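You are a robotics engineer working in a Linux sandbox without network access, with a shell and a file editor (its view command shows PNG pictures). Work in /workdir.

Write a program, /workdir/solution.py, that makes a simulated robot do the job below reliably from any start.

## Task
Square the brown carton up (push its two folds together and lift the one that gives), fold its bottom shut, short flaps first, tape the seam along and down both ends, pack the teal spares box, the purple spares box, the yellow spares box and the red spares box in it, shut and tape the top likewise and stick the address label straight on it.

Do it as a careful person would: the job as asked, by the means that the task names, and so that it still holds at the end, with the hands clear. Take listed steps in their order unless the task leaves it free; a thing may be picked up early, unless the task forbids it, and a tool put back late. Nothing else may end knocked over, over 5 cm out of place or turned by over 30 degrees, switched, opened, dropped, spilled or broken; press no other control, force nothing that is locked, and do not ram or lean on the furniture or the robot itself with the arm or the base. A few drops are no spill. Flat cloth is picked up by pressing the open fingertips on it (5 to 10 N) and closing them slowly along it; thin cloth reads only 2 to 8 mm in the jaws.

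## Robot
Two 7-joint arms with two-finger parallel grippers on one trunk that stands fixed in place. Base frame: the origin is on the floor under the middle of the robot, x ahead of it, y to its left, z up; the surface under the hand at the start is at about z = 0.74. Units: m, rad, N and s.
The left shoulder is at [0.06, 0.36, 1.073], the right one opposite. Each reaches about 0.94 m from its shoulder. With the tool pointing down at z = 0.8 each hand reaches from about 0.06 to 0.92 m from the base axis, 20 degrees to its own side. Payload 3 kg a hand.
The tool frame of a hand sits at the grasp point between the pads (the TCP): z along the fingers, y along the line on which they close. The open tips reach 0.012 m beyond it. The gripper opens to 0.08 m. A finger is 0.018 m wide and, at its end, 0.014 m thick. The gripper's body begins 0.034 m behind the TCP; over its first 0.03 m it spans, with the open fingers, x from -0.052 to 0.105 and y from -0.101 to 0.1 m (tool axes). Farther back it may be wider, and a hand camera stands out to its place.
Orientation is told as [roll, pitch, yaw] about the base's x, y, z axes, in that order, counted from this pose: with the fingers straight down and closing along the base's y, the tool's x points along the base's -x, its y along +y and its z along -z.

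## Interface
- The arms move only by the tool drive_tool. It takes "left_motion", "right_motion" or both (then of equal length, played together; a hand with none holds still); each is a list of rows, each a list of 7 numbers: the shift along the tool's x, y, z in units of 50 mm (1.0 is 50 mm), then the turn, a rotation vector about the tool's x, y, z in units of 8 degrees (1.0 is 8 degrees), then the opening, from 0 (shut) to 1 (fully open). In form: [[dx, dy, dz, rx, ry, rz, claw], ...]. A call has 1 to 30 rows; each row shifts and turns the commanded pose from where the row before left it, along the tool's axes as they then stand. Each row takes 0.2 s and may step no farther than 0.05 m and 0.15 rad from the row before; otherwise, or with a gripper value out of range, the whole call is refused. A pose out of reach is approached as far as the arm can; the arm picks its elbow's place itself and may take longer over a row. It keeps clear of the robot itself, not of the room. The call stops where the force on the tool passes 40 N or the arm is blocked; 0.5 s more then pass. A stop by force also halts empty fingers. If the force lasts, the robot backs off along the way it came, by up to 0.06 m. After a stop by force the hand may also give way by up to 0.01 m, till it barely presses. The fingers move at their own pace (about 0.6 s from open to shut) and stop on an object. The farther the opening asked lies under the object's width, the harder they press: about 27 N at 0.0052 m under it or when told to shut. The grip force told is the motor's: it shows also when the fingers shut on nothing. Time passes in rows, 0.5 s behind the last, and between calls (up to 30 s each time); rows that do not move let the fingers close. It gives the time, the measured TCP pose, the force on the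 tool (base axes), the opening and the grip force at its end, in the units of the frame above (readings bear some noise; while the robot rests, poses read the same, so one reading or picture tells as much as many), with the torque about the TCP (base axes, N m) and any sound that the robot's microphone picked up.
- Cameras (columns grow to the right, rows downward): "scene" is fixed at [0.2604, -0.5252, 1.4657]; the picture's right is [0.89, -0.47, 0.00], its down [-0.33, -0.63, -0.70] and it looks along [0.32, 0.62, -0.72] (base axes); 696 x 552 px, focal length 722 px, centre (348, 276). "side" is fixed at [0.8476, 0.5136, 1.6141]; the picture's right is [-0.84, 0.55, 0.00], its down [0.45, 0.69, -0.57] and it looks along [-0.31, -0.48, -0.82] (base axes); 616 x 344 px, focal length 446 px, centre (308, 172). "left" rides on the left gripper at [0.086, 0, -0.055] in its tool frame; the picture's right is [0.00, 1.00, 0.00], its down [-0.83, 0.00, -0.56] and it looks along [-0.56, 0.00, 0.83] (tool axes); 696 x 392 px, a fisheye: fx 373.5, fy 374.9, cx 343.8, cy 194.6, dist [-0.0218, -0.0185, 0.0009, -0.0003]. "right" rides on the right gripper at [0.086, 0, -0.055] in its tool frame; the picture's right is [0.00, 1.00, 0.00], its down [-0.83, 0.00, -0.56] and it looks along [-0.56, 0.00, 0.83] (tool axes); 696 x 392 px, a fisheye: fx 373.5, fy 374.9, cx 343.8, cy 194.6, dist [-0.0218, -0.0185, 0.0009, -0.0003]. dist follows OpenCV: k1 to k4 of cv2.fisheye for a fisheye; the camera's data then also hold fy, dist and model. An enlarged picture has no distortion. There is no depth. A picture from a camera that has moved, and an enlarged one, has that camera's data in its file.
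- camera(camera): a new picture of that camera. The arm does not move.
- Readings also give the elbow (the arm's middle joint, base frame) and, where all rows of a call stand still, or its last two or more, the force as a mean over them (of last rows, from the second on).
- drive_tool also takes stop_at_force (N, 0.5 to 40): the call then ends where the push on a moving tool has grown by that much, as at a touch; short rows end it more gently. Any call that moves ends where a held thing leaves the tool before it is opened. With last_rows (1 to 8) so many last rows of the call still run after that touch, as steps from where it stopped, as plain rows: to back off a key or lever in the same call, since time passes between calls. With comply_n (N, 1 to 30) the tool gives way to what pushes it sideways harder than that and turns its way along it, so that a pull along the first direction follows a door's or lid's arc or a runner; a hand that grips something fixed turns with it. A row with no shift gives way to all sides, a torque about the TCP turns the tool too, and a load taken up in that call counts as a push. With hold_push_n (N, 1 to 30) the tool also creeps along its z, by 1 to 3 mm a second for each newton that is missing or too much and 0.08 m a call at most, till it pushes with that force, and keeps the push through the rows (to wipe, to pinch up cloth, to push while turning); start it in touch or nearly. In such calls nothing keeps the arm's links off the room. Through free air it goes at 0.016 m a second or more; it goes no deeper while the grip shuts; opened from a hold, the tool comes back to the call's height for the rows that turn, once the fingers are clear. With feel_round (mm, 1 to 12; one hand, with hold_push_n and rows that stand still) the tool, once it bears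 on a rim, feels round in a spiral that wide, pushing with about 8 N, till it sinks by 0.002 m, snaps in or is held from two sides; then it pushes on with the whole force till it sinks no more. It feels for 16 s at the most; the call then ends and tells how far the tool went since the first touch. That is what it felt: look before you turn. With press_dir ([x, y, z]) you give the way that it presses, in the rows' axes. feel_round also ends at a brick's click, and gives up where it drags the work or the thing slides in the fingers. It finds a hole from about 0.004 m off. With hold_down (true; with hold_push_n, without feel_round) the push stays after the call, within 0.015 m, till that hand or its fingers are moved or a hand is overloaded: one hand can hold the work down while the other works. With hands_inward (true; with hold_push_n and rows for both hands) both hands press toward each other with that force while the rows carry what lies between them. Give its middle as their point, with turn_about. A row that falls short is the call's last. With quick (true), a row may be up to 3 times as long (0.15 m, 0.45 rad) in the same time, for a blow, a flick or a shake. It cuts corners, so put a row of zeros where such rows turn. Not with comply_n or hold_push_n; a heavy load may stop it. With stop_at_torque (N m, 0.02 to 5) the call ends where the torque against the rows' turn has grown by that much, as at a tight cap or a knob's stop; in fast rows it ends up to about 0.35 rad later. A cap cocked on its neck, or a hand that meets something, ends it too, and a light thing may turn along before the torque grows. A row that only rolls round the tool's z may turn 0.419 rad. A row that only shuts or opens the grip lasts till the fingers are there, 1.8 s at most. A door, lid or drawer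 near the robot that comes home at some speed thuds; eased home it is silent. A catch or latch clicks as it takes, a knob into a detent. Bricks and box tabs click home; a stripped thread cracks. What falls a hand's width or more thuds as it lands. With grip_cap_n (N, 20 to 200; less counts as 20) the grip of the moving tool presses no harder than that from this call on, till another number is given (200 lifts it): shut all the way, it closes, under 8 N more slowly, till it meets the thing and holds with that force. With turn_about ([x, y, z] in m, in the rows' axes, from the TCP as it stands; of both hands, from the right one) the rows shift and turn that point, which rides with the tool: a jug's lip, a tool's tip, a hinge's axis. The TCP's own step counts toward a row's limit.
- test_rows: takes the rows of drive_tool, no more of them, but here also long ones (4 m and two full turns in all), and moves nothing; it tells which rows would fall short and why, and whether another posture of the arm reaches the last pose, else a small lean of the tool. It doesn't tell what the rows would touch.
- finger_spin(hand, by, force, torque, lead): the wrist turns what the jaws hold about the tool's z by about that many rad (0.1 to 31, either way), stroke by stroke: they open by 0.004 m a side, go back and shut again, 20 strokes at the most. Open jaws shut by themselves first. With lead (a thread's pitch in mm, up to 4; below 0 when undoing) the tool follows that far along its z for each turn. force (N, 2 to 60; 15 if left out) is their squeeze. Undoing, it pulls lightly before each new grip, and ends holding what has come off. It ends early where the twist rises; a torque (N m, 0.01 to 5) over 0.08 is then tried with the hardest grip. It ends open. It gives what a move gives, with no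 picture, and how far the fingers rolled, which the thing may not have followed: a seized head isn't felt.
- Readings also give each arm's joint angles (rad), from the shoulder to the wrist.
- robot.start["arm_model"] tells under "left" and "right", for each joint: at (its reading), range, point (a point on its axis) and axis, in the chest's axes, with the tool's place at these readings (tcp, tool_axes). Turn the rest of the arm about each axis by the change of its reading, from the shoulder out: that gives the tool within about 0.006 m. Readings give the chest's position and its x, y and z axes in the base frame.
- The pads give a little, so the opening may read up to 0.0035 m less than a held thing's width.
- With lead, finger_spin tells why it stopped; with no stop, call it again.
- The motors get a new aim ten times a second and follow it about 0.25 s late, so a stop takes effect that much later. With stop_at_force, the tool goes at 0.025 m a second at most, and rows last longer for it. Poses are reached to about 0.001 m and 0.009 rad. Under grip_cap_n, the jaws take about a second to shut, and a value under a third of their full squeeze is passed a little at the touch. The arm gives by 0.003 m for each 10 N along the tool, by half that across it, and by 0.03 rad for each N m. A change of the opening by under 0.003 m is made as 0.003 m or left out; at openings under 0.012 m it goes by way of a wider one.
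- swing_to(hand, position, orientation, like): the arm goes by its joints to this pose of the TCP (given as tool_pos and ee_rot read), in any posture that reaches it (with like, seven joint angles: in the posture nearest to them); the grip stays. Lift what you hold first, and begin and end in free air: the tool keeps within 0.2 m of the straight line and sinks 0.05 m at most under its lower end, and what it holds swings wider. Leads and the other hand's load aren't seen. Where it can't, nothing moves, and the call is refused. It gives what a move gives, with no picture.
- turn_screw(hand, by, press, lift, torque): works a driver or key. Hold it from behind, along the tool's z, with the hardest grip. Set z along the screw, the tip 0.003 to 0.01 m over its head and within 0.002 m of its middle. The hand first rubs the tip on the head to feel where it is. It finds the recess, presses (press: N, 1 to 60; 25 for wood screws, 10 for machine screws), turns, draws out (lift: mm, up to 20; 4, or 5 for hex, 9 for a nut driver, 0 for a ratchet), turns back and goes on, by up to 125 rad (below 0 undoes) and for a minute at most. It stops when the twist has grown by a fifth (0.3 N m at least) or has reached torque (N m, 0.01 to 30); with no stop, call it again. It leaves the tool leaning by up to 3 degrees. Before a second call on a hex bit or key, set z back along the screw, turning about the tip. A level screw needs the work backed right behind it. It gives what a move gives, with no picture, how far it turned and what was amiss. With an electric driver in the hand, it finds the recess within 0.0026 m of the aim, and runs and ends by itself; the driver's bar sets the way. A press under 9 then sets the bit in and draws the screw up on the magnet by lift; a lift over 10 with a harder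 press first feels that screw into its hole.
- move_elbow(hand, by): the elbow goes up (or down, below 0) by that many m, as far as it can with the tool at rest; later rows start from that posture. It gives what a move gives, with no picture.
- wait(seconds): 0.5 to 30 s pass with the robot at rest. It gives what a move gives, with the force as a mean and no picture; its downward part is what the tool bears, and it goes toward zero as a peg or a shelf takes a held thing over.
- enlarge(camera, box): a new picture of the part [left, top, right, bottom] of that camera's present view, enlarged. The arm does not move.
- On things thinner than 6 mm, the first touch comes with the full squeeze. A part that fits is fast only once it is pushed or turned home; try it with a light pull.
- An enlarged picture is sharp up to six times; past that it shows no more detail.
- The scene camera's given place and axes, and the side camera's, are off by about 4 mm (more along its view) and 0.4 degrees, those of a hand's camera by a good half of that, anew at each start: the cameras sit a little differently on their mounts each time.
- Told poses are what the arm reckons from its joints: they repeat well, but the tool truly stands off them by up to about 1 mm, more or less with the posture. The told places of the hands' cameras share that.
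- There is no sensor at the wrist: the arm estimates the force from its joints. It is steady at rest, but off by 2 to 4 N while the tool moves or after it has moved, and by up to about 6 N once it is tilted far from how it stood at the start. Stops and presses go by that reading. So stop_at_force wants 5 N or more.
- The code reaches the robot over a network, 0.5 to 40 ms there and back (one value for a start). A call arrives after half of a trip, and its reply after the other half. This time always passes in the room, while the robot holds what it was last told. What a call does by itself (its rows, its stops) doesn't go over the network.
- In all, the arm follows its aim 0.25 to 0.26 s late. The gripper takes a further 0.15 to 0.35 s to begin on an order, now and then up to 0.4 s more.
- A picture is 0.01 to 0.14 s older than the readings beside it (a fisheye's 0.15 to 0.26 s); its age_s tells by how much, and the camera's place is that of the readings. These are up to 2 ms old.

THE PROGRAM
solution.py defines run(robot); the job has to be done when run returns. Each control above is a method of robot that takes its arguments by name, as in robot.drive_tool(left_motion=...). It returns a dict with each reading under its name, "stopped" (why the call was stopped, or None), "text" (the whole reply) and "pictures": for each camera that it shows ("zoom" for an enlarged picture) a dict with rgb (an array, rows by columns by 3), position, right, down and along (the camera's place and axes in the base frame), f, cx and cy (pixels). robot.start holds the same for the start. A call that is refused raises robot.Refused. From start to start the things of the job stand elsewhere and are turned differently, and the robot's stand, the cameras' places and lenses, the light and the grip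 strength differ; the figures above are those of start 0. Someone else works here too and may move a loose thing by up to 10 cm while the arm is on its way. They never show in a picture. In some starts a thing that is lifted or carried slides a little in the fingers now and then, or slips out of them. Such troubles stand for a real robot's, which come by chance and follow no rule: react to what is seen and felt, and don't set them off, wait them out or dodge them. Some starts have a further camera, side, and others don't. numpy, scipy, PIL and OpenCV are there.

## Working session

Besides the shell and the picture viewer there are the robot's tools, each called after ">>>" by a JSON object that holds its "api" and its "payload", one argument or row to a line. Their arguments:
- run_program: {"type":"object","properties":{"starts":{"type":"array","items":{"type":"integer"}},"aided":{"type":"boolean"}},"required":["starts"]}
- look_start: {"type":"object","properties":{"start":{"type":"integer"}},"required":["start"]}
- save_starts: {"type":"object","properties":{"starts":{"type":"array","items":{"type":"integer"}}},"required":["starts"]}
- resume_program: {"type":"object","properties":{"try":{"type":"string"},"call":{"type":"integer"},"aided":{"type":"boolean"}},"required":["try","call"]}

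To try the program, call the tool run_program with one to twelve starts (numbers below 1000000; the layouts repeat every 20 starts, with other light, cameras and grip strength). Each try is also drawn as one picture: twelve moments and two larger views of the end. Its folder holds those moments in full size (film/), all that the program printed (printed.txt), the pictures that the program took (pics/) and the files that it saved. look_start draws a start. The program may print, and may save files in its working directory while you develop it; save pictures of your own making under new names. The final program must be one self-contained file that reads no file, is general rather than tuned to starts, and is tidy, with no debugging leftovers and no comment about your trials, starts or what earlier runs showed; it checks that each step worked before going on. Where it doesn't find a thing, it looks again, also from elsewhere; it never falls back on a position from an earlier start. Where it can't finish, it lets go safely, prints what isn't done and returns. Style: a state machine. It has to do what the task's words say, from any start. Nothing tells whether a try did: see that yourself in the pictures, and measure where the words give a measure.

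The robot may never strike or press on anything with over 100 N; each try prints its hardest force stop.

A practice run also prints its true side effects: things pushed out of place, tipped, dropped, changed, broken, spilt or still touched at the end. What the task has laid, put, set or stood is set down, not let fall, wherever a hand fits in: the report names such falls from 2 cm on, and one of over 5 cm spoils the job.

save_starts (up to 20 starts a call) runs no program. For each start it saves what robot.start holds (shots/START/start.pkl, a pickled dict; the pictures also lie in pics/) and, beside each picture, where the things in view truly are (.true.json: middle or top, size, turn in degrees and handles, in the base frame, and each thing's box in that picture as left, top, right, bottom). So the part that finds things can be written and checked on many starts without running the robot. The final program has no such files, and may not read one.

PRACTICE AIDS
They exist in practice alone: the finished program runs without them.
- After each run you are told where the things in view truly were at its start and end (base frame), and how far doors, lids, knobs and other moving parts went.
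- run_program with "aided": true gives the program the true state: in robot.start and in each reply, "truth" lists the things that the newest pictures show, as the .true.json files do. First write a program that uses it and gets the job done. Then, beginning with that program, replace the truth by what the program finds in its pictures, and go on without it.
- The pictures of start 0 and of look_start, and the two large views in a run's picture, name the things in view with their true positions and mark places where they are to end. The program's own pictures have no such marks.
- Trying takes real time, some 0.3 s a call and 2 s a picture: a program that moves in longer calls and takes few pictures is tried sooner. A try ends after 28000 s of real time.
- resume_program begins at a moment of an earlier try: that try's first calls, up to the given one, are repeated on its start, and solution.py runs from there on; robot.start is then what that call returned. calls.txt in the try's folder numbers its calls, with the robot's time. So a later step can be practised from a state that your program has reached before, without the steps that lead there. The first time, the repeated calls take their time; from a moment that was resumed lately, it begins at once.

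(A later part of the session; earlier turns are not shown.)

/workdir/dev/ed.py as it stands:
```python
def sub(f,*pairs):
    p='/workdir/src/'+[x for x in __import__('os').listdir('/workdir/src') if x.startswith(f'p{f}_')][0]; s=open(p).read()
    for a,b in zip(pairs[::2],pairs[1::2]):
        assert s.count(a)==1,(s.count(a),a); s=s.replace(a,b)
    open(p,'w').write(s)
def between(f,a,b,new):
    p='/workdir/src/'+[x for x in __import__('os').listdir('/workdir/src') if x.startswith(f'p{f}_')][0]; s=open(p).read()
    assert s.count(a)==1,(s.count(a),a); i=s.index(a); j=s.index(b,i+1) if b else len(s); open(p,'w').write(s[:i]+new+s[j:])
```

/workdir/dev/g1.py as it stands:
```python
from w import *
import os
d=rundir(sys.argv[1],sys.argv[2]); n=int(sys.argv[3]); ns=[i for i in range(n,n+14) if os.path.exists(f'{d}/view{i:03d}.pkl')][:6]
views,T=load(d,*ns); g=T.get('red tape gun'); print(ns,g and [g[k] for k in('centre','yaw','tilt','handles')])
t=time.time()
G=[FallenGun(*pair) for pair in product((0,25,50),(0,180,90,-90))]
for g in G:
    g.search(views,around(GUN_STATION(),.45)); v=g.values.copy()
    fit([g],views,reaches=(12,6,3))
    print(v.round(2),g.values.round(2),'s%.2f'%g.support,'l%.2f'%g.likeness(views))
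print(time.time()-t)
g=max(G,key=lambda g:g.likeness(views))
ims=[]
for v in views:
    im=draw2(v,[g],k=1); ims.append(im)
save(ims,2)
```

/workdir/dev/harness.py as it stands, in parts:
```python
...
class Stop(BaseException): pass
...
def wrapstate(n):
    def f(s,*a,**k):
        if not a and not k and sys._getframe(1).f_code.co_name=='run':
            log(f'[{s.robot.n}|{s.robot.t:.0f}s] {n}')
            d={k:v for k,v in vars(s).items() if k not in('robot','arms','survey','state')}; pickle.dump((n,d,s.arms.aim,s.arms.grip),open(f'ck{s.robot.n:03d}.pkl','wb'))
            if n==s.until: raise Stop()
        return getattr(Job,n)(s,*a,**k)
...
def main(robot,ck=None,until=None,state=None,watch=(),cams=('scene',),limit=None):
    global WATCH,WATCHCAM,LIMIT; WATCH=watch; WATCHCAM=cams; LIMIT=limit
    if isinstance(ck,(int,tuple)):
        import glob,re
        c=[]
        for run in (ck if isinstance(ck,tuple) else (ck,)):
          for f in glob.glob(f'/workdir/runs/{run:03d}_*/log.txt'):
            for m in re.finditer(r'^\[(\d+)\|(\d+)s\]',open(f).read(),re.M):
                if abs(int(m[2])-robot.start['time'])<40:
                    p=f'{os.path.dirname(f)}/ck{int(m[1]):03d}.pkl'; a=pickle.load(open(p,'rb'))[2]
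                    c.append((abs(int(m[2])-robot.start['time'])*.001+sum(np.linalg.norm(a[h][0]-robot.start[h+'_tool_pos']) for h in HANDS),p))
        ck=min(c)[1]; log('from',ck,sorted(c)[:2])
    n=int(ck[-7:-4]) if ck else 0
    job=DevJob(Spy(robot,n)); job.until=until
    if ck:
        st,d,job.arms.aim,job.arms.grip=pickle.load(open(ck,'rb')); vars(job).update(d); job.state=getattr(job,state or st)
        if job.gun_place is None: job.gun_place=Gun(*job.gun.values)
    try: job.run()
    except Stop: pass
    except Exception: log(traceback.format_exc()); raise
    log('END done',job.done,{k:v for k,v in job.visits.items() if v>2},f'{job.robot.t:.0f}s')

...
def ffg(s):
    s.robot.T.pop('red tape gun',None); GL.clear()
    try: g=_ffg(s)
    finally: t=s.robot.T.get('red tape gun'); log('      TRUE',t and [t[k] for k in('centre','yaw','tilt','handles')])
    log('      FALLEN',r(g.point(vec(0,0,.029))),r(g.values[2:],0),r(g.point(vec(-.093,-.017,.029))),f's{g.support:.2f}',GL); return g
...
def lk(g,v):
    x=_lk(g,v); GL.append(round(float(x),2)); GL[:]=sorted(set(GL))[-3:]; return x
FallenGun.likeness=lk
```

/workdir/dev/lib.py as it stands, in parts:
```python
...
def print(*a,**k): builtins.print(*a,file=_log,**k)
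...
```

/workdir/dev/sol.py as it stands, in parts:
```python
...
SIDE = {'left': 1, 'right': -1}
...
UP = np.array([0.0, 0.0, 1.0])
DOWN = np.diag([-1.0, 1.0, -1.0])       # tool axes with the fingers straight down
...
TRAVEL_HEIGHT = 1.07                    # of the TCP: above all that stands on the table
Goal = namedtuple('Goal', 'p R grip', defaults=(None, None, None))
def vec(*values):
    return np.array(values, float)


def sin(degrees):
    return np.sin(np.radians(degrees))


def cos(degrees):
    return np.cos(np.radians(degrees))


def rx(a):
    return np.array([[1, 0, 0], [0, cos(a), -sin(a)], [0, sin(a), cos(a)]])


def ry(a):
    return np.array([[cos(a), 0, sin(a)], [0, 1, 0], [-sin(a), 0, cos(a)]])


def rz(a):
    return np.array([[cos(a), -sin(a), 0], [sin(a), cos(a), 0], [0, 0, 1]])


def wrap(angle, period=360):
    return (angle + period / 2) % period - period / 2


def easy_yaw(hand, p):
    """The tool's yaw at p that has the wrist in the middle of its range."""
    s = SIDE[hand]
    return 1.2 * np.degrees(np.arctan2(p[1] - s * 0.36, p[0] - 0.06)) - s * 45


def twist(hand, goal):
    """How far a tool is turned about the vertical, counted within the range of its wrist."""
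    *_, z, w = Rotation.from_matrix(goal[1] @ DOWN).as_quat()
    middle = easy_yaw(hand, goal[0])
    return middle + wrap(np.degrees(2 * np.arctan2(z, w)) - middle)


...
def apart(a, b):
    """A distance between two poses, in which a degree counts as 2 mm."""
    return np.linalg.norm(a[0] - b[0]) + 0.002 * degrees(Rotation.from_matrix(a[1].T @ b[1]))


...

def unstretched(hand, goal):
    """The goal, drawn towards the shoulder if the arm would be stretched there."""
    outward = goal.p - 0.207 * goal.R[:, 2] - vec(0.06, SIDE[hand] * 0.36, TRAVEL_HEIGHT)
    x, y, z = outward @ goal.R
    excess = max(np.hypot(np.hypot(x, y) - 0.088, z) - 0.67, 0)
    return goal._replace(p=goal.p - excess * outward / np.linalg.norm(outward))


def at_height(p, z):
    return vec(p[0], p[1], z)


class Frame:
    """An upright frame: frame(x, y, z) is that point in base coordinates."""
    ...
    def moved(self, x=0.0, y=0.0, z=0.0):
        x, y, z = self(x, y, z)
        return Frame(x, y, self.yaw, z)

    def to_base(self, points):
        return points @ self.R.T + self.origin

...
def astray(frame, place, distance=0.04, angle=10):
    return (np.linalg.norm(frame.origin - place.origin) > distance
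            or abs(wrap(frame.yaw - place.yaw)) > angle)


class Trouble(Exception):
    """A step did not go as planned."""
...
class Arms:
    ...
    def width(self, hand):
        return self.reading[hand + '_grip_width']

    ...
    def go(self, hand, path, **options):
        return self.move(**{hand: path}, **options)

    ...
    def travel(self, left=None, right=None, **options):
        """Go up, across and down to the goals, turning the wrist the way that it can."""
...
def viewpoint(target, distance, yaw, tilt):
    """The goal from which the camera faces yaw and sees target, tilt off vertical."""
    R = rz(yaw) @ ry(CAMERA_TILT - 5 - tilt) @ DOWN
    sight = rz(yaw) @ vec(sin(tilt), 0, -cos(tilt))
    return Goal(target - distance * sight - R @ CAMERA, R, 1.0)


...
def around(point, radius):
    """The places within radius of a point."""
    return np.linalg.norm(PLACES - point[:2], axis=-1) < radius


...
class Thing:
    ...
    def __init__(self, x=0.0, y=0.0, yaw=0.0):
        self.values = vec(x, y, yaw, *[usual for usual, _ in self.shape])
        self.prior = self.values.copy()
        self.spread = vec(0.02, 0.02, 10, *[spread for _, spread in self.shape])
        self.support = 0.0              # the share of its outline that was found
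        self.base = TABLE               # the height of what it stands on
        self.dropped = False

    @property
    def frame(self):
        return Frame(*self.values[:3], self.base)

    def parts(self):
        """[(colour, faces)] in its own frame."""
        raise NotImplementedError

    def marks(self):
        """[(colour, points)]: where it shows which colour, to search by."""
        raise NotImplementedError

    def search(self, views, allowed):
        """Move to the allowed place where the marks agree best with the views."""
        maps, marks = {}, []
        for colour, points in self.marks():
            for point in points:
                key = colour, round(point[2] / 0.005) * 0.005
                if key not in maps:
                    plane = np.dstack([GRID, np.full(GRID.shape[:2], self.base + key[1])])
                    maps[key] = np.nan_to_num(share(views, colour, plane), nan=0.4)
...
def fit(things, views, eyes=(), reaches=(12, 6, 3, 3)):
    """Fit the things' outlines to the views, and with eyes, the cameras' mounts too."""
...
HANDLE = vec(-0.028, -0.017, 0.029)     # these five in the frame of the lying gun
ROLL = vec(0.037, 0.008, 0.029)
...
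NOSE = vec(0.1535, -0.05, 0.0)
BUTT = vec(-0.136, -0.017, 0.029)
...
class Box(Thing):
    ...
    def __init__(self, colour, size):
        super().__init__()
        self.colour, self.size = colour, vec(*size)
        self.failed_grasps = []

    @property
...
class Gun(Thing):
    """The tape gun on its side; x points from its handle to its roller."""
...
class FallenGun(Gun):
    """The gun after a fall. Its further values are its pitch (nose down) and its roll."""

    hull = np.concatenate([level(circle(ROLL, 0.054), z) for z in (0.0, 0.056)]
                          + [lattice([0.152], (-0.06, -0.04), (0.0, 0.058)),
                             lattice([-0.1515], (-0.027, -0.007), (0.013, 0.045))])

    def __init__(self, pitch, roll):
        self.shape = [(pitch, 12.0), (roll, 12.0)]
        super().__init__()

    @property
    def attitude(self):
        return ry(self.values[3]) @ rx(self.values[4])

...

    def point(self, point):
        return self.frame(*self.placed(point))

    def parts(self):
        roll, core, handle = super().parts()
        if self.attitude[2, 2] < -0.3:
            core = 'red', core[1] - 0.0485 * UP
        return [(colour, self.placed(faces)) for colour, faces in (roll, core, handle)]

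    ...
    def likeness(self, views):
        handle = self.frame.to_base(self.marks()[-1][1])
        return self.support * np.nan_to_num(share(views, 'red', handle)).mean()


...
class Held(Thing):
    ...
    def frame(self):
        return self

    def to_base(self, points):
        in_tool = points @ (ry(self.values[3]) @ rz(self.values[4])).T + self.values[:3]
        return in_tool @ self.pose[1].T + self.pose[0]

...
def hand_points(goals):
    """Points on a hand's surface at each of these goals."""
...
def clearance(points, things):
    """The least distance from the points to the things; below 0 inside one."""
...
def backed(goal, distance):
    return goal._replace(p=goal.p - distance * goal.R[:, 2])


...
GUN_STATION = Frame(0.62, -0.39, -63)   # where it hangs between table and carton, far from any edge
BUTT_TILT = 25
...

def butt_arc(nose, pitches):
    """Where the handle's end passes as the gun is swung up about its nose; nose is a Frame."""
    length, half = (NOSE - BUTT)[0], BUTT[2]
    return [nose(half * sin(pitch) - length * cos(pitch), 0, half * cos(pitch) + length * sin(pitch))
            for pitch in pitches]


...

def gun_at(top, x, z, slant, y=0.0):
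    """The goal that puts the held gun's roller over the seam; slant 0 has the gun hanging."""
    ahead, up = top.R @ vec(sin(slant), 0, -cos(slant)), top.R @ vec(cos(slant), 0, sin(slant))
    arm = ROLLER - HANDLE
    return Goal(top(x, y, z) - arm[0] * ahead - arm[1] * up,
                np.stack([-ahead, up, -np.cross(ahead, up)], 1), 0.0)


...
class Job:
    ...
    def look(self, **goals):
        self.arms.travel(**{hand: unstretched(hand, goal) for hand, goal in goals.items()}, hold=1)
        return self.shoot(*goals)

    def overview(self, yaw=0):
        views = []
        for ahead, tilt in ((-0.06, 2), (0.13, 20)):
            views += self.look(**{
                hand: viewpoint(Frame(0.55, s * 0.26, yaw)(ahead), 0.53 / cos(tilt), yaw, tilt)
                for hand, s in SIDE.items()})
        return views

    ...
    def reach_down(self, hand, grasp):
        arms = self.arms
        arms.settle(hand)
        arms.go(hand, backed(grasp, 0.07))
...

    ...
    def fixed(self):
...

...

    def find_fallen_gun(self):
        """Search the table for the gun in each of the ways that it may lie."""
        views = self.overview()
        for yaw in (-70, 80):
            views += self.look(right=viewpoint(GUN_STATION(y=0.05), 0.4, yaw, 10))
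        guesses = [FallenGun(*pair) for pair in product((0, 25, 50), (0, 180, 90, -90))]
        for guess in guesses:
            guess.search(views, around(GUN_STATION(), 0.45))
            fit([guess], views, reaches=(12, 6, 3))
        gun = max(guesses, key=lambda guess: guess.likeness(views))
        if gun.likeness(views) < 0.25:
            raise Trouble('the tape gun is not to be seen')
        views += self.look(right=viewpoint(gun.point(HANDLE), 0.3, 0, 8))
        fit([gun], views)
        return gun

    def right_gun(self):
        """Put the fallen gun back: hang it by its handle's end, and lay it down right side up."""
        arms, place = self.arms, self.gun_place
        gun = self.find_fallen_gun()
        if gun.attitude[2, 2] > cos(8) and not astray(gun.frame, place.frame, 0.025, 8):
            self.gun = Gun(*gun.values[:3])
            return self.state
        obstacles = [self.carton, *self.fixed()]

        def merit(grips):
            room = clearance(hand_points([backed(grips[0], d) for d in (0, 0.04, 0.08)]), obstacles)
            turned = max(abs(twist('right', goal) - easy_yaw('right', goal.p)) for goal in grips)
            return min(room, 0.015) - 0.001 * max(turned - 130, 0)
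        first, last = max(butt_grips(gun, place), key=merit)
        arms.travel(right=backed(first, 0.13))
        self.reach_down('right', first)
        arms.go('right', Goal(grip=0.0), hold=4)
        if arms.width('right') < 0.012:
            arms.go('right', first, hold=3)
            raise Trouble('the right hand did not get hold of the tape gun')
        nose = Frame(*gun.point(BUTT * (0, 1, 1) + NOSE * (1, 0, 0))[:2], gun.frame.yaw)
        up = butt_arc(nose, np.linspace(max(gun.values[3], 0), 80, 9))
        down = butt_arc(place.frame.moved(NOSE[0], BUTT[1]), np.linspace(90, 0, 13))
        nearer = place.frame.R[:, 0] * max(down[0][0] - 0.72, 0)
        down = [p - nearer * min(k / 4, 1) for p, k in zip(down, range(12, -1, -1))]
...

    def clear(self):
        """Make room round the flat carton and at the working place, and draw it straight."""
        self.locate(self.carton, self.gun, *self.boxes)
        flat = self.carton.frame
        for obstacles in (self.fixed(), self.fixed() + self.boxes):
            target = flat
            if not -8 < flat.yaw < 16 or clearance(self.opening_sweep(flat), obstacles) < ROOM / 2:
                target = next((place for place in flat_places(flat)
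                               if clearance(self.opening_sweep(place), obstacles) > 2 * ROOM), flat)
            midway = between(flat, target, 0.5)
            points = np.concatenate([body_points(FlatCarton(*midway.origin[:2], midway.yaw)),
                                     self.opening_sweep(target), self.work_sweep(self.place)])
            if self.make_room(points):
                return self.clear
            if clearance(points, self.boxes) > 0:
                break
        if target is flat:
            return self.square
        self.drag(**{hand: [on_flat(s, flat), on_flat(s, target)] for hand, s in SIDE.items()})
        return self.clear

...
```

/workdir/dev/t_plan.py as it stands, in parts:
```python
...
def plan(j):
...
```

```bash
cd /workdir/dev && python3 - <<'E'
from ed import *
between(1,"def unstretched(","def at_height",'''def to_wrist(hand, goal):
    """The way from the shoulder to the wrist, and how far the arm has to span for it."""
    outward = goal.p - 0.207 * goal.R[:, 2] - vec(0.06, SIDE[hand] * 0.36, TRAVEL_HEIGHT)
    x, y, z = outward @ goal.R
    return outward, np.hypot(np.hypot(x, y) - 0.088, z)


def unstretched(hand, goal):
    """The goal, drawn towards the shoulder if the arm would be stretched there."""
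    outward, span = to_wrist(hand, goal)
    return goal._replace(p=goal.p - max(span - 0.67, 0) * outward / np.linalg.norm(outward))


def strain(hand, goal):
    """How far a goal lies outside the arm's comfortable range; a degree counts as 1 mm."""
    span, turned = to_wrist(hand, goal)[1], twist(hand, goal) - easy_yaw(hand, goal.p)
    return max(0.235 - span, span - 0.68, 0.001 * (abs(turned) - 135), 0)


''')
between(4,"def butt_arc(","def gun_at",'''def butt_arc(nose, pitches, tilts, spin):
    """Goals that hold the handle's end while the gun swings about its nose, which is a Frame."""
    length, half = (NOSE - BUTT)[0], BUTT[2]
    return [Goal(nose(half * sin(pitch) - length * cos(pitch), 0, half * cos(pitch) + length * sin(pitch)),
                 nose.R @ ry(-tilt) @ rz(spin) @ DOWN, 0.0) for pitch, tilt in zip(pitches, tilts)]


def righting(gun, place, tilt, spin):
    """The ways up, across and down that lay a fallen gun at its place, right side up.

    It swivels between the fingers, so it can be lowered onto either of its sides.
    """
    grasp = Goal(gun.point(BUTT), gun.frame.R @ ry(-tilt) @ rz(spin) @ DOWN, 0.7)
    nose = Frame(*gun.point(vec(NOSE[0], *BUTT[1:]))[:2], gun.frame.yaw)
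    up = butt_arc(nose, np.linspace(gun.values[3], 72, 9), np.linspace(tilt, BUTT_TILT, 9), spin)
    nose = place.frame.moved(NOSE[0], BUTT[1])
    down = butt_arc(nose, np.linspace(84, 0, 13), np.linspace(BUTT_TILT, 0, 13),
                    spin + 180 * (gun.attitude[2, 2] < 0))
    nearer = nose.R[:, 0] * max(nose.origin[0] - 0.72, 0)
    down = [goal._replace(p=goal.p - nearer * min(3 - k / 4, 1)) for k, goal in enumerate(down)]
    a, b = (goal._replace(p=at_height(goal.p, down[0].p[2] + 0.015)) for goal in (up[-1], down[0]))
    midway = rz((twist('right', a) + twist('right', b)) / 2) @ DOWN
    return grasp, up[1:], [a, Goal((a.p + b.p) / 2, midway, 0.0), b], down


''')
between(5,"        obstacles = [self.carton, *self.fixed()]\n\n        def merit(grips)","    def clear(self)",'''
        def merit(plan):
            approach = [backed(plan[0], distance) for distance in (0, 0.05, 0.1)]
            room = clearance(hand_points(approach), [self.carton, *self.fixed()])
            return (min(room, 0.015) - 0.004 * np.hypot(*plan[0].R[:2, 2])
                    - max(strain('right', goal) for goal in sum(plan[1:], approach))
                    - 0.05 * sum(apart(plan[0], failed) < 0.015 for failed in self.gun.failed_grasps))
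        grasp, up, across, down = max((righting(gun, place, *choice) for choice in
                                       product((0, 25, -25, -50), (0, 180))), key=merit)
        self.gun.failed_grasps.append(grasp)
        arms.travel(right=backed(grasp, 0.1))
        self.reach_down('right', grasp)
        arms.go('right', Goal(grip=0.0), hold=4)
        if arms.width('right') < 0.012:
            arms.go('right', grasp, hold=3)
            raise Trouble('the right hand did not get hold of the tape gun')
        arms.go('right', up + across, step=0.015, turn=5.0, hold=2)
        arms.go('right', down, step=0.012, hold=2)
        arms.go('right', Goal(grip=0.7), hold=3)
        return self.state

''')
sub(3,"        self.failed_grasps = []\n","")
sub(2,"        self.dropped = False\n","        self.dropped = False\n        self.failed_grasps = []\n")
E
cd ..; python3 - <<'E'
p='/workdir/dev/harness.py'; s=open(p).read()
s=s.replace("        if job.gun_place is None:","        job.gun.__dict__.setdefault('failed_grasps',[])\n        if job.gun_place is None:")
s=s.replace("            if n==s.until: raise Stop()","            if n==s.until or n=='right_gun' and max(s.visits.values())>4: raise Stop()")
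open(p,'w').write(s)
E
dev/D .6,.8,1.0,1.5,1.99
```

```text
(no output)
```

>>> {"api": "resume_program", "payload": {
  "try": "096_start51",
  "call": 104,
  "aided": true
}}

```text
start 51: the program ran to its end; ended at 666 s after 146 calls; force stops 4, the hardest at 40 N; side effects: none; picture: runs/099_start51/film.png
truly, at the start (base frame, m): brown carton middle [0.564, 0.011, 0.742], turned -89.0 degrees; teal spares box middle [0.421, 0.177, 0.76], turned 23.0 degrees; brown carton inside top [0.519, 0.01, 0.823], turned -89.0 degrees; purple spares box middle [0.588, 0.235, 0.761], turned -69.0 degrees; yellow spares box middle [0.425, 0.283, 0.756], turned -21.0 degrees; red spares box middle [0.471, 0.38, 0.752], turned 71.0 degrees; address label middle [0.708, 0.23, 0.815], turned -71.0 degrees; brown carton back wall middle [0.566, -0.149, 0.751], turned to 178.0 degrees (shut 90.0, open 0.0); brown carton back bottom flap middle [0.474, -0.15, 0.751], turned to 0.0 degrees (shut 90.0, open 0.0); brown carton right bottom flap middle [0.478, -0.18, 0.745], turned to -0.0 degrees (shut 90.0, open 0.0); brown carton right wall middle [0.566, -0.179, 0.745], turned to 2.0 degrees (shut 90.0, open 0.0); brown carton back top flap middle [0.657, -0.148, 0.751], turned to 0.0 degrees (shut 90.0, open 0.0); brown carton front bottom flap middle [0.473, 0.01, 0.742], turned to 0.0 degrees (shut 90.0, open 0.0); brown carton right top flap middle [0.653, -0.178, 0.745], turned to -0.0 degrees (shut 90.0, open 0.0); brown carton left bottom flap middle [0.476, 0.04, 0.748], turned to 0.0 degrees (shut 90.0, open 0.0); brown carton left wall middle [0.564, 0.041, 0.748], turned to 2.0 degrees (shut 90.0, open 0.0)
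truly, at the end (base frame, m): brown carton middle [0.495, -0.02, 0.871], turned -154.0 degrees; teal spares box middle [0.421, 0.177, 0.76], turned 23.0 degrees; brown carton inside top [0.532, -0.093, 0.916], turned -154.0 degrees; purple spares box middle [0.588, 0.235, 0.761], turned -69.0 degrees; yellow spares box middle [0.425, 0.283, 0.756], turned -21.0 degrees; red spares box middle [0.471, 0.38, 0.752], turned 71.0 degrees; address label middle [0.708, 0.23, 0.815], turned -71.0 degrees; brown carton back bottom flap middle [0.551, -0.139, 0.947], turned to 52.2 degrees (shut 90.0, open 0.0); brown carton right bottom flap middle [0.467, -0.126, 0.919], turned to 88.2 degrees (shut 90.0, open 0.0); brown carton back wall middle [0.565, -0.168, 0.871], turned to 91.3 degrees (shut 90.0, open 0.0); brown carton right wall middle [0.43, -0.143, 0.871], turned to 88.7 degrees (shut 90.0, open 0.0); brown carton front bottom flap middle [0.509, -0.048, 0.948], turned to 50.0 degrees (shut 90.0, open 0.0); brown carton left bottom flap middle [0.594, -0.061, 0.913], turned to 96.9 degrees (shut 90.0, open 0.0); red tape gun middle [0.601, -0.328, 0.789], turned -76.0 degrees; brown carton back top flap middle [0.565, -0.167, 0.78], turned to 1.0 degrees (shut 90.0, open 0.0); brown carton left wall middle [0.631, -0.044, 0.871], turned to 88.7 degrees (shut 90.0, open 0.0)
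truly, parts that move: brown carton back wall turns from 90 (shut) to 0 (open) degrees: 178 at the start, 91.2 to 178 on the way, 91.3 at the end; brown carton back bottom flap turns from 90 (shut) to 0 (open) degrees: 0 at the start, 0 to 62.1 on the way, 52.2 at the end; brown carton right bottom flap turns from 90 (shut) to 0 (open) degrees: -0 at the start, -0 to 88.6 on the way, 88.2 at the end; brown carton right wall turns from 90 (shut) to 0 (open) degrees: 2 at the start, 2 to 88.8 on the way, 88.7 at the end; brown carton back top flap turns from 90 (shut) to 0 (open) degrees: 0 at the start, 0 to 1.3 on the way, 1 at the end; brown carton front bottom flap turns from 90 (shut) to 0 (open) degrees: 0 at the start, 0 to 50.1 on the way, 50 at the end; brown carton right top flap turns from 90 (shut) to 0 (open) degrees: -0 at the start, -0 to -0 on the way, 0 at the end; brown carton left bottom flap turns from 90 (shut) to 0 (open) degrees: 0 at the start, 0 to 96.9 on the way, 96.9 at the end
right_gun: stopped in row 25 (right hand): the force on the tool passed its limit at 40 N (the readings are from after the stop); the commanded pose is now the measured one
right_gun: stopped in row 29 (right hand): the force on the tool passed its limit at 40 N (the readings are from after the stop); the commanded pose is now the measured one
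right_gun: stopped in row 1 (right hand): the force on the tool passed its limit at 40 N (the readings are from after the stop); the commanded pose is now the measured one
right_gun: stopped in row 24 (right hand): the force on the tool passed its limit at 40 N (the readings are from after the stop); the commanded pose is now the measured one
```

```bash
cd /workdir && dev/L | cut -c1-190 | grep -v -E ' near | held |^from'
```

```text
== /workdir/runs/099_start51
[104|280s] drops
   DROP 0.6 [0.613 -0.411 0.909]
[119|312s] right_gun
      TRUE [[0.539, -0.434, 0.769], -10.0, 0, [[0.444, -0.434, 0.769]]]
      FALLEN [0.538 -0.433 0.769] [-9.0 -0.0 -0.0] [0.444 -0.434 0.769] s0.71 [0.38, 0.63, 0.64]
[143|382s] right_gun
      TRUE [[0.627, -0.425, 0.769], 11.0, 0, [[0.539, -0.459, 0.769]]]
      FALLEN [0.626 -0.424 0.77] [11.0 0.0 -0.0] [0.539 -0.459 0.77] s0.89 [0.56, 0.74, 0.88]
[158|421s] drops
   DROP 0.8 [0.617 -0.401 0.939]
[173|455s] right_gun
      TRUE [[0.6, -0.327, 0.789], -75.0, 90, [[0.575, -0.237, 0.772]]]
      FALLEN [0.599 -0.328 0.788] [-75.0 -21.0 -89.0] [0.575 -0.238 0.771] s0.65 [0.31, 0.36, 0.4]
    186 right_gun:1690 drive_tool  stopped in row 25 (right hand): the force on the tool passed its limit at 40 N (the readings are fro 
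!! right_gun: stopped in row 25 (right hand): the force on the tool passed its limit at 40 N (the readings are from after the stop); the commanded pose is now the measured one
[192|505s] right_gun
      TRUE [[0.6, -0.329, 0.789], -75.0, 90, [[0.576, -0.239, 0.772]]]
      FALLEN [0.599 -0.329 0.788] [-76.0 -21.0 -89.0] [0.576 -0.239 0.771] s0.62 [0.28, 0.3, 0.37]
    205 right_gun:1690 drive_tool  stopped in row 29 (right hand): the force on the tool passed its limit at 40 N (the readings are fro 
!! right_gun: stopped in row 29 (right hand): the force on the tool passed its limit at 40 N (the readings are from after the stop); the commanded pose is now the measured one
[211|560s] right_gun
      TRUE [[0.6, -0.328, 0.789], -75.0, 90, [[0.576, -0.237, 0.772]]]
      FALLEN [0.599 -0.328 0.788] [-76.0 -21.0 -89.0] [0.576 -0.238 0.771] s0.63 [0.29, 0.32, 0.38]
    225 reach_down:1482 drive_tool  stopped in row 1 (right hand): the force on the tool passed its limit at 40 N (the readings are from 
!! right_gun: stopped in row 1 (right hand): the force on the tool passed its limit at 40 N (the readings are from after the stop); the commanded pose is now the measured one
[231|614s] right_gun
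      TRUE [[0.601, -0.328, 0.789], -76.0, 90, [[0.578, -0.237, 0.772]]]
      FALLEN [0.6 -0.328 0.788] [-76.0 -21.0 -89.0] [0.578 -0.238 0.771] s0.63 [0.29, 0.3, 0.38]
    244 right_gun:1690 drive_tool  stopped in row 24 (right hand): the force on the tool passed its limit at 40 N (the readings are fro 
!! right_gun: stopped in row 24 (right hand): the force on the tool passed its limit at 40 N (the readings are from after the stop); the commanded pose is now the measured one
[250|666s] right_gun
END done 1 {('right_gun', 0, 4): 5} 666s
```

```bash
cd /workdir/dev && python3 - <<'E'
from ed import *
between(4,"def butt_arc(","def gun_at",'''def butt_arc(nose, pitches, tilts, spin):
    """Goals that hold the handle's end while the gun swings about its nose, which is a Frame."""
    length, half = (NOSE - BUTT)[0], BUTT[2]
    return [Goal(nose(half * sin(pitch) - length * cos(pitch), 0, half * cos(pitch) + length * sin(pitch)),
                 nose.R @ ry(-tilt) @ rz(spin) @ DOWN, 0.0) for pitch, tilt in zip(pitches, tilts)]


def righting(gun, place, tilt, spin):
    """The goals that hang a fallen gun by its handle's end and lay it at its place, right side up.

    It swivels between the fingers, so it can be lowered onto either of its sides.
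    """
    grasp = Goal(gun.point(BUTT), gun.frame.R @ ry(-tilt) @ rz(spin) @ DOWN, 0.7)
    nose = Frame(*gun.point(vec(NOSE[0], *BUTT[1:]))[:2], gun.frame.yaw)
    up = butt_arc(nose, np.linspace(max(gun.pitch, 0), 72, 9), np.linspace(tilt, BUTT_TILT, 9), spin)
    nose = place.frame.moved(NOSE[0], BUTT[1])
    down = butt_arc(nose, np.linspace(84, 0, 13), np.linspace(BUTT_TILT, 0, 13),
                    spin + 180 * (gun.side[2] < 0))
    nearer = nose.R[:, 0] * max(nose.origin[0] - 0.72, 0)
    down = [goal._replace(p=goal.p - nearer * min(3 - k / 4, 1)) for k, goal in enumerate(down)]
    a, b = (goal._replace(p=at_height(goal.p, down[0].p[2] + 0.015)) for goal in (up[-1], down[0]))
    midway = rz((twist('right', a) + twist('right', b)) / 2) @ DOWN
    return [grasp, *up[1:], a, Goal((a.p + b.p) / 2, midway, 0.0), b, *down]


def toppling(gun, side, spin):
    """The goals that push a gun over that stands on its edge; side +1 lays it right side up."""
    push = -side * at_height(gun.side, 0) / np.hypot(*gun.side[:2])
    return [Goal(gun.point(ROLL) + 0.04 * UP + distance * push, gun.frame.R @ rz(spin) @ DOWN, 0.0)
            for distance in (-0.06, 0.03)]


''')
sub(3,"""    @property
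    def attitude(self):
        return ry(self.values[3]) @ rx(self.values[4])

    def placed(self, points):
        return points @ self.attitude.T - (self.hull @ self.attitude[2]).min() * UP
""",'''    @property
    def pitch(self):
        return self.values[3]

    @property
    def side(self):
        """The way that the side faces which is uppermost when it lies right."""
        return self.frame.R @ ry(self.pitch) @ rx(self.values[4]) @ UP

    def placed(self, points):
        attitude = ry(self.pitch) @ rx(self.values[4])
        return points @ attitude.T - (self.hull @ attitude[2]).min() * UP
''',"if self.attitude[2, 2] < -0.3:","if self.side[2] < -0.3:",
"""    hull = np.conc""","""    stances = [(0, 0), (0, 180), (-21, -90), (-7, 90), *product((25, 50), (0, 180, 90, -90))]
    hull = np.conc""",
"""    def point(self, point):""","""    @property
    def on_edge(self):
        return abs(wrap(self.values[4], 180)) > 55

    def point(self, point):""")
between(5,"    def find_fallen_gun(","    def clear(self)",'''    def find_fallen_gun(self):
        """Search the table for the gun in each of the ways that it may lie."""
        views = self.overview()[1::2] + self.look(right=viewpoint(GUN_STATION(y=0.05), 0.45, -70, 10))
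        guesses = [FallenGun(*stance) for stance in FallenGun.stances]
        for guess in guesses:
            guess.search(views, around(GUN_STATION(), 0.45))
        for yaw in (70, 0):
            fit(guesses, views, reaches=(12, 6))
            gun = max(guesses, key=lambda guess: guess.likeness(views))
            views += self.look(right=viewpoint(gun.point(HANDLE), 0.35, yaw, 12))
        fit(guesses, views, reaches=(12, 6, 3))
        gun = max(guesses, key=lambda guess: guess.likeness(views))
        if gun.likeness(views) < 0.25:
            raise Trouble('the tape gun is not to be seen')
        return gun

    def right_gun(self):
        """Put the fallen gun back as it lay."""
        arms, place, tried = self.arms, self.gun_place, self.gun.failed_grasps
        gun = self.find_fallen_gun()
        if gun.side[2] > cos(8) and not astray(gun.frame, place.frame, 0.025, 8):
            self.gun = Gun(*gun.values[:3])
            return self.state

        def merit(goals):
            near = [backed(goals[0], 0.1), backed(goals[0], 0.05), *goals[:2]]
            room = clearance(hand_points(near), [self.carton, *self.fixed()])
            return (min(room, 0.015) - 0.004 * np.hypot(*goals[0].R[:2, 2])
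                    - max(strain('right', goal) for goal in near + goals)
                    - 0.02 * sum(apart(goals[0], goal) < 0.015 for goal in tried))
        if gun.on_edge:
            plans = [toppling(gun, *choice) for choice in product((1, -1), (0, 180))]
        else:
            plans = [righting(gun, place, *choice) for choice in product((0, 25, -25, -50), (0, 180))]
        first, *rest = max(plans, key=merit)
        tried.append(first)
        arms.travel(right=backed(first, 0.1))
        self.reach_down('right', first)
        arms.go('right', Goal(grip=0.0), hold=4)
        if gun.on_edge or arms.width('right') > 0.012:
            arms.go('right', rest, step=0.012, turn=5.0, hold=2)
        arms.go('right', Goal(grip=first.grip), hold=3)
        return self.state

''')
E
sed -i "s/G=\[FallenGun(\*pair) for pair in product((0,25,50),(0,180,90,-90))\]/G=[FallenGun(*pair) for pair in FallenGun.stances]/" g1.py; cd ..; sed -i 's/    x=_lk(g,v); GL.append(round(float(x),2)); GL\[:\]=sorted(set(GL))\[-3:\]; return x/    x=_lk(g,v); GD[id(g)]=(round(float(x),2),*[int(a) for a in g.values[2:]]); GL[:]=sorted(GD.values())[-1:-4:-1]; return x/; s/^GL=\[\]/GL=[]; GD={}/; s/GL.clear()/GD.clear()/' dev/harness.py; dev/D .8,1.0,1.5,1.99,2.5,.9,1.2
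```

```text
(no output)
```

>>> {"api": "resume_program", "payload": {
  "try": "096_start51",
  "call": 104,
  "aided": true
}}

```text
start 51: the program ran to its end; ended at 508 s after 99 calls; force stops 0; side effects: none; picture: runs/100_start51/film.png
truly, at the start (base frame, m): brown carton middle [0.564, 0.011, 0.742], turned -89.0 degrees; teal spares box middle [0.421, 0.177, 0.76], turned 23.0 degrees; brown carton inside top [0.519, 0.01, 0.823], turned -89.0 degrees; purple spares box middle [0.588, 0.235, 0.761], turned -69.0 degrees; yellow spares box middle [0.425, 0.283, 0.756], turned -21.0 degrees; red spares box middle [0.471, 0.38, 0.752], turned 71.0 degrees; address label middle [0.708, 0.23, 0.815], turned -71.0 degrees; brown carton back wall middle [0.566, -0.149, 0.751], turned to 178.0 degrees (shut 90.0, open 0.0); brown carton back bottom flap middle [0.474, -0.15, 0.751], turned to 0.0 degrees (shut 90.0, open 0.0); brown carton right bottom flap middle [0.478, -0.18, 0.745], turned to -0.0 degrees (shut 90.0, open 0.0); brown carton right wall middle [0.566, -0.179, 0.745], turned to 2.0 degrees (shut 90.0, open 0.0); brown carton back top flap middle [0.657, -0.148, 0.751], turned to 0.0 degrees (shut 90.0, open 0.0); brown carton front bottom flap middle [0.473, 0.01, 0.742], turned to 0.0 degrees (shut 90.0, open 0.0); brown carton right top flap middle [0.653, -0.178, 0.745], turned to -0.0 degrees (shut 90.0, open 0.0); brown carton left bottom flap middle [0.476, 0.04, 0.748], turned to 0.0 degrees (shut 90.0, open 0.0); brown carton left wall middle [0.564, 0.041, 0.748], turned to 2.0 degrees (shut 90.0, open 0.0)
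truly, at the end (base frame, m): brown carton middle [0.509, 0.046, 0.871], turned -166.0 degrees; teal spares box middle [0.421, 0.177, 0.76], turned 23.0 degrees; brown carton inside top [0.529, -0.033, 0.916], turned -166.0 degrees; purple spares box middle [0.588, 0.235, 0.761], turned -69.0 degrees; yellow spares box middle [0.425, 0.283, 0.756], turned -21.0 degrees; red spares box middle [0.471, 0.38, 0.752], turned 71.0 degrees; address label middle [0.708, 0.23, 0.815], turned -71.0 degrees; brown carton back bottom flap middle [0.539, -0.082, 0.947], turned to 52.0 degrees (shut 90.0, open 0.0); brown carton back wall middle [0.547, -0.113, 0.871], turned to 90.9 degrees (shut 90.0, open 0.0); brown carton right bottom flap middle [0.459, -0.052, 0.92], turned to 87.9 degrees (shut 90.0, open 0.0); red tape gun middle [0.537, -0.189, 0.789], turned 180.0 degrees; brown carton front bottom flap middle [0.517, 0.016, 0.948], turned to 49.9 degrees (shut 90.0, open 0.0); brown carton left bottom flap middle [0.597, -0.016, 0.913], turned to 96.9 degrees (shut 90.0, open 0.0); brown carton right wall middle [0.419, -0.061, 0.871], turned to 89.1 degrees (shut 90.0, open 0.0); brown carton back top flap middle [0.547, -0.113, 0.78], turned to 0.6 degrees (shut 90.0, open 0.0); label feeder middle [0.733, 0.239, 0.777], turned -71.0 degrees
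truly, parts that move: brown carton back wall turns from 90 (shut) to 0 (open) degrees: 178 at the start, 90.9 to 178 on the way, 90.9 at the end; brown carton back bottom flap turns from 90 (shut) to 0 (open) degrees: 0 at the start, 0 to 52.2 on the way, 52 at the end; brown carton right bottom flap turns from 90 (shut) to 0 (open) degrees: -0 at the start, -0 to 88.1 on the way, 87.9 at the end; brown carton right wall turns from 90 (shut) to 0 (open) degrees: 2 at the start, 2 to 89.1 on the way, 89.1 at the end; brown carton back top flap turns from 90 (shut) to 0 (open) degrees: 0 at the start, 0 to 1.3 on the way, 0.6 at the end; brown carton front bottom flap turns from 90 (shut) to 0 (open) degrees: 0 at the start, 0 to 50.1 on the way, 49.9 at the end; brown carton right top flap turns from 90 (shut) to 0 (open) degrees: -0 at the start, -0 to -0 on the way, 0 at the end; brown carton left bottom flap turns from 90 (shut) to 0 (open) degrees: 0 at the start, 0 to 96.9 on the way, 96.9 at the end
```

```bash
cd /workdir && dev/L | cut -c1-190 | grep -v -E ' near | held |^from'
```

```text
== /workdir/runs/100_start51
[104|280s] drops
   DROP 0.8 [0.616 -0.401 0.939]
[119|314s] right_gun
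      TRUE [[0.672, -0.395, 0.789], -117.0, 90, [[0.714, -0.312, 0.772]]]
      FALLEN [0.671 -0.396 0.789] [-118.0 -21.0 -87.0] [0.714 -0.313 0.772] s0.70 [(0.7, -117, -20, -86), (0.68, -117, -20, -86), (0.63, -112, -4, 96)]
[140|364s] right_gun
      TRUE [[0.619, -0.363, 0.789], -133.0, 90, [[0.682, -0.295, 0.772]]]
      FALLEN [0.616 -0.363 0.789] [-134.0 -20.0 -91.0] [0.681 -0.296 0.772] s0.68 [(0.68, -133, -20, -90), (0.67, -133, -20, -89), (0.56, -131, -4, 91)]
[161|413s] right_gun
      TRUE [[0.574, -0.315, 0.789], -148.0, 90, [[0.653, -0.265, 0.772]]]
      FALLEN [0.571 -0.313 0.79] [-149.0 -20.0 -93.0] [0.651 -0.266 0.773] s0.69 [(0.69, -148, -20, -93), (0.67, -148, -20, -90), (0.57, -142, -4, 97)]
[182|461s] right_gun
      TRUE [[0.546, -0.256, 0.789], -163.0, 90, [[0.636, -0.229, 0.772]]]
      FALLEN [0.544 -0.252 0.79] [-164.0 -21.0 -96.0] [0.634 -0.229 0.773] s0.77 [(0.77, -164, -20, -95), (0.77, -164, -20, -95), (0.68, -162, -4, 88)]
[203|508s] right_gun
END done 1 {('right_gun', 0, 4): 5} 508s
```

```bash
cd /workdir/dev && python3 - <<'E'
from ed import *
between(4,"def toppling(","def gun_at",'''def toppling(gun, place, spin):
    """The goals that take a gun on its edge by the roll, and lean it over at its place."""
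    grasp = Goal(gun.point(ROLL) + 0.038 * UP, gun.frame.R @ rz(spin) @ DOWN, 1.0)
    hull = (gun.frame.to_base(gun.placed(gun.hull)) - grasp.p) @ grasp.R
    lean = -np.sign(wrap(gun.values[4]))

    def hovering(p, R, gap):
        return Goal(at_height(p, TABLE + gap - (hull @ R[2]).min()), R, 0.0)
    spot = place.frame(*ROLL)
    last = [hovering(spot, place.frame.R @ rx(lean * angle) @ rz(spin) @ DOWN, 0.01 - angle / 6000)
            for angle in range(0, 49, 12)]
    middle = GUN_STATION(0.04)
    midway = rz((twist('right', grasp) + twist('right', last[0])) / 2) @ DOWN
    return [grasp, *(hovering(p, R, 0.01) for p, R in
                     (grasp[:2], (middle, grasp.R), (middle, midway))), *last]


''')
sub(5,"[toppling(gun, *choice) for choice in product((1, -1), (0, 180))]","[toppling(gun, place, spin) for spin in (0, 180)]",
"if gun.on_edge or arms.width('right') > 0.012:","if arms.width('right') > 0.012:",
"""        arms.go('right', Goal(grip=first.grip), hold=3)
""","""        arms.go('right', Goal(grip=first.grip), hold=3)
        arms.go('right', backed(Goal(*arms.aim['right']), 0.06), step=0.01)
""")
E
cd ..; dev/D .8,1.0,1.5,1.99,2.5,.9,1.2
```

```text
(no output)
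```

>>> {"api": "resume_program", "payload": {
  "try": "096_start51",
  "call": 104,
  "aided": true
}}

```text
start 51: the program ran to its end; ended at 532 s after 100 calls; force stops 1, the hardest at 40 N; side effects: none; picture: runs/101_start51/film.png
truly, at the start (base frame, m): brown carton middle [0.564, 0.011, 0.742], turned -89.0 degrees; teal spares box middle [0.421, 0.177, 0.76], turned 23.0 degrees; brown carton inside top [0.519, 0.01, 0.823], turned -89.0 degrees; purple spares box middle [0.588, 0.235, 0.761], turned -69.0 degrees; yellow spares box middle [0.425, 0.283, 0.756], turned -21.0 degrees; red spares box middle [0.471, 0.38, 0.752], turned 71.0 degrees; address label middle [0.708, 0.23, 0.815], turned -71.0 degrees; brown carton back wall middle [0.566, -0.149, 0.751], turned to 178.0 degrees (shut 90.0, open 0.0); brown carton back bottom flap middle [0.474, -0.15, 0.751], turned to 0.0 degrees (shut 90.0, open 0.0); brown carton right bottom flap middle [0.478, -0.18, 0.745], turned to -0.0 degrees (shut 90.0, open 0.0); brown carton right wall middle [0.566, -0.179, 0.745], turned to 2.0 degrees (shut 90.0, open 0.0); brown carton back top flap middle [0.657, -0.148, 0.751], turned to 0.0 degrees (shut 90.0, open 0.0); brown carton front bottom flap middle [0.473, 0.01, 0.742], turned to 0.0 degrees (shut 90.0, open 0.0); brown carton right top flap middle [0.653, -0.178, 0.745], turned to -0.0 degrees (shut 90.0, open 0.0); brown carton left bottom flap middle [0.476, 0.04, 0.748], turned to 0.0 degrees (shut 90.0, open 0.0); brown carton left wall middle [0.564, 0.041, 0.748], turned to 2.0 degrees (shut 90.0, open 0.0)
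truly, at the end (base frame, m): brown carton middle [0.492, -0.004, 0.871], turned -156.0 degrees; teal spares box middle [0.421, 0.177, 0.76], turned 23.0 degrees; brown carton inside top [0.524, -0.079, 0.916], turned -156.0 degrees; purple spares box middle [0.588, 0.235, 0.761], turned -69.0 degrees; yellow spares box middle [0.425, 0.283, 0.756], turned -21.0 degrees; red spares box middle [0.471, 0.38, 0.752], turned 71.0 degrees; address label middle [0.708, 0.23, 0.815], turned -71.0 degrees; brown carton back bottom flap middle [0.544, -0.125, 0.947], turned to 52.4 degrees (shut 90.0, open 0.0); brown carton back wall middle [0.557, -0.154, 0.871], turned to 90.2 degrees (shut 90.0, open 0.0); brown carton right bottom flap middle [0.459, -0.108, 0.92], turned to 87.4 degrees (shut 90.0, open 0.0); brown carton front bottom flap middle [0.504, -0.033, 0.948], turned to 49.9 degrees (shut 90.0, open 0.0); brown carton right wall middle [0.422, -0.124, 0.871], turned to 89.8 degrees (shut 90.0, open 0.0); brown carton left bottom flap middle [0.59, -0.051, 0.913], turned to 96.8 degrees (shut 90.0, open 0.0); brown carton back top flap middle [0.557, -0.155, 0.78], turned to -1.0 degrees (shut 90.0, open 0.0); brown carton left wall middle [0.627, -0.035, 0.871], turned to 89.8 degrees (shut 90.0, open 0.0); red tape gun middle [0.623, -0.424, 0.769], turned 11.0 degrees
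truly, parts that move: brown carton back wall turns from 90 (shut) to 0 (open) degrees: 178 at the start, 90.2 to 178 on the way, 90.2 at the end; brown carton back bottom flap turns from 90 (shut) to 0 (open) degrees: 0 at the start, 0 to 52.9 on the way, 52.4 at the end; brown carton right bottom flap turns from 90 (shut) to 0 (open) degrees: -0 at the start, -0 to 88.1 on the way, 87.4 at the end; brown carton right wall turns from 90 (shut) to 0 (open) degrees: 2 at the start, 2 to 89.8 on the way, 89.8 at the end; brown carton back top flap turns from 90 (shut) to 0 (open) degrees: 0 at the start, -5.2 to 1.3 on the way, -1 at the end; brown carton front bottom flap turns from 90 (shut) to 0 (open) degrees: 0 at the start, 0 to 50.1 on the way, 49.9 at the end; brown carton right top flap turns from 90 (shut) to 0 (open) degrees: -0 at the start, -0 to -0 on the way, 0 at the end; brown carton left bottom flap turns from 90 (shut) to 0 (open) degrees: 0 at the start, 0 to 96.9 on the way, 96.8 at the end
right_gun: stopped in row 8 (right hand): the arm was blocked (forearm on something outside); the commanded pose is now the measured one
right_gun: the fingers met something on the way down
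right_gun: stopped in row 26 (right hand): the force on the tool passed its limit at 40 N (the readings are from after the stop); the commanded pose is now the measured one
```

```bash
cd /workdir && dev/L | cut -c1-190 | grep -v -E ' near | held |^from'
```

```text
== /workdir/runs/101_start51
[104|280s] drops
   DROP 0.8 [0.616 -0.401 0.939]
[119|314s] right_gun
      TRUE [[0.6, -0.399, 0.767], -80.0, 176, [[0.601, -0.304, 0.761]]]
      FALLEN [0.6 -0.399 0.771] [-80.0 -6.0 179.0] [0.6 -0.305 0.762] s0.50 [(0.46, -80, -5, 179), (0.27, -93, -6, 79), (0.26, -86, -20, -110)]
    134 reach_down:1511 drive_tool  stopped in row 8 (right hand): the arm was blocked (forearm on something outside); the commanded pos 
!! right_gun: stopped in row 8 (right hand): the arm was blocked (forearm on something outside); the commanded pose is now the measured one
[140|365s] right_gun
      TRUE [[0.6, -0.399, 0.767], -80.0, 176, [[0.601, -0.304, 0.761]]]
      FALLEN [0.6 -0.399 0.773] [-80.0 -6.0 179.0] [0.6 -0.305 0.762] s0.50 [(0.47, -79, -6, 179), (0.26, -85, -20, -112), (0.26, -93, -6, 78)]
    155 reach_down:1511 drive_tool  stopped in row 5 (right hand): the force on the tool changed by as much as was asked; the commanded  
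!! right_gun: the fingers met something on the way down
[160|414s] right_gun
      TRUE [[0.599, -0.398, 0.767], -80.0, 176, [[0.601, -0.303, 0.761]]]
      FALLEN [0.6 -0.398 0.772] [-80.0 -6.0 179.0] [0.6 -0.304 0.762] s0.49 [(0.46, -80, -5, 179), (0.27, -83, -19, -114), (0.26, -93, -6, 79)]
    173 right_gun:1721 drive_tool  stopped in row 26 (right hand): the force on the tool passed its limit at 40 N (the readings are fro 
!! right_gun: stopped in row 26 (right hand): the force on the tool passed its limit at 40 N (the readings are from after the stop); the commanded pose is now the measured one
[179|462s] right_gun
      TRUE [[0.6, -0.398, 0.767], -80.0, 176, [[0.601, -0.303, 0.761]]]
      FALLEN [0.599 -0.398 0.77] [-80.0 -5.0 179.0] [0.6 -0.304 0.761] s0.48 [(0.44, -80, -5, 179), (0.26, -84, -20, -115), (0.26, -93, -6, 77)]
[204|532s] right_gun
END done 1 {('right_gun', 0, 4): 5} 532s
```

```bash
cd /workdir && dev/T 101 51 132 135 q; dev/T 101 51 153 156 q; dev/T 101 51 169 174 ; dev/T 101 51 192 203; python3 -c "
import cv2,glob,numpy as np
f=sorted(glob.glob('runs/101_start51/film/*')); print(f)
ims=[cv2.imread(x)[:,60:580] for x in f[3:12]]
cv2.imwrite('v/m.png',cv2.resize(np.vstack([np.hstack(ims[i:i+3]) for i in (0,3,6)]),None,fx=.8,fy=.8))"
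```

```text
132 right_gun:1721 R[.592 -.263 .858] w.056 g.2 q[-.1 .3 .3 2.2 -.2 .6 -1.5] el[.24 -.36 1.34]  
133 reach_down:1510 R[.594 -.262 .828] w.056 g.1 q[-.1 .4 .2 2.2 -.2 .5 -1.4] el[.26 -.36 1.33]  
134 reach_down:1511 R[.6 -.263 .783] w.056 g.1 q[-.0 .5 .2 2.2 -.3 .4 -1.4] el[.29 -.35 1.3]  stopped in row 8 (right hand): the arm was blocked (forearm on something outside); the commanded pose is n
135 wait:248 L[.563 .258 1.202] w.0796 g.0 q[.2 -.0 -.0 1.8 .0 1.6 .2] el[.13 .35 1.39] R[.6 -.263 .783] w.056 g.0 q[-.0 .5 .2 2.2 -.3 .4 -1.4] el[.29 -.35 1.3]  
153 right_gun:1721 R[.6 -.303 .849] w.056 g.0 q[-.2 .4 .2 2.2 .5 .7 -2.2] el[.26 -.38 1.33]  
154 reach_down:1510 R[.598 -.292 .822] w.056 g.1 q[-.2 .5 .2 2.2 .6 .7 -2.2] el[.27 -.38 1.32]  
155 reach_down:1511 R[.596 -.278 .79] w.056 g.0 q[-.1 .5 .2 2.2 .6 .6 -2.2] el[.29 -.38 1.31]  stopped in row 5 (right hand): the force on the tool changed by as much as was asked; the commanded pose 
156 wait:248 L[.563 .26 1.202] w.0796 g.0 q[.2 -.1 -.0 1.8 .0 1.6 .2] el[.12 .35 1.39] R[.595 -.278 .791] w.056 g.0 q[-.2 .5 .2 2.2 .6 .6 -2.2] el[.29 -.38 1.31]  
169 look:1430 R[.61 -.375 1.038] F[2.5 -1.3 .2] T[.02 .34 .05] w.08 g.1  
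171 look:1430 R[.606 -.367 1.037] F[.3 -1.2 .6] T[.1 -.14 -.02] w.08 g.0  
173 right_gun:1721 R[.607 -.336 .84] F[.1 .1 4.3] T[-.35 -.17 -.08] w.056 g.0  stopped in row 26 (right hand): the force on the tool passed its limit at 40 N (the readings are from after the stop); th
174 wait:248 L[.563 .26 1.202] F[.9 -.2 -1.5] T[-.01 .07 .0] w.0796 g.0 R[.606 -.336 .84] F[.5 -.2 2.5] T[-.21 -.12 -.08] w.056 g.0  
192 right_gun:1721 R[.592 -.261 .858] F[.1 -1.5 .7] T[.16 -.1 .05] w.056 g.2  
193 reach_down:1510 R[.593 -.262 .827] F[.7 -.5 .8] T[.13 -.15 .16] w.056 g.0  
194 reach_down:1511 R[.594 -.262 .759] F[.0 -.5 -.1] T[.02 -.16 .01] w.056 g.1  
195 right_gun:1723 R[.594 -.262 .759] F[.9 -2.1 -.3] T[.22 .03 .02] w.022 g28.9  
196 right_gun:1725 R[.626 -.453 1.014] F[.4 .4 -5.4] T[.32 .08 .03] w.022 g29.1  
197 right_gun:1725 R[.708 -.424 1.03] F[1.6 -.6 -3.7] T[.18 .25 .15] w.0219 g29.3  
198 right_gun:1725 R[.48 -.469 .826] F[-.3 -.4 1.7] T[.05 -.32 .09] w.022 g29.2  
199 right_gun:1725 R[.491 -.467 .768] F[-.5 -.8 -.7] T[-.15 -.4 .01] w.0219 g29.3  
200 right_gun:1726 R[.491 -.466 .768] F[-1.0 -1.0 -.4] T[.06 -.28 .04] w.0559 g.1  
201 right_gun:1727 R[.491 -.467 .828] F[.7 -.3 -.1] T[-.06 .06 -.1] w.0559 g.0  
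202 rest:271 L[.54 .3 1.09] F[.0 1.2 -1.1] T[-.05 -.03 .16] w.0796 g.1  
203 rest:269 R[.49 -.467 1.069] F[1.1 .2 -.1] T[.07 .01 .11] w.0559 g.1  
['runs/101_start51/film/00_277s.png', 'runs/101_start51/film/01_291s.png', 'runs/101_start51/film/02_307s.png', 'runs/101_start51/film/03_336s.png', 'runs/101_start51/film/04_356s.png', 'runs/101_start51/film/05_388s.png', 'runs/101_start51/film/06_409s.png', 'runs/101_start51/film/07_436s.png', 'runs/101_start51/film/08_462s.png', 'runs/101_start51/film/09_489s.png', 'runs/101_start51/film/10_516s.png', 'runs/101_start51/film/11_532s.png']
```

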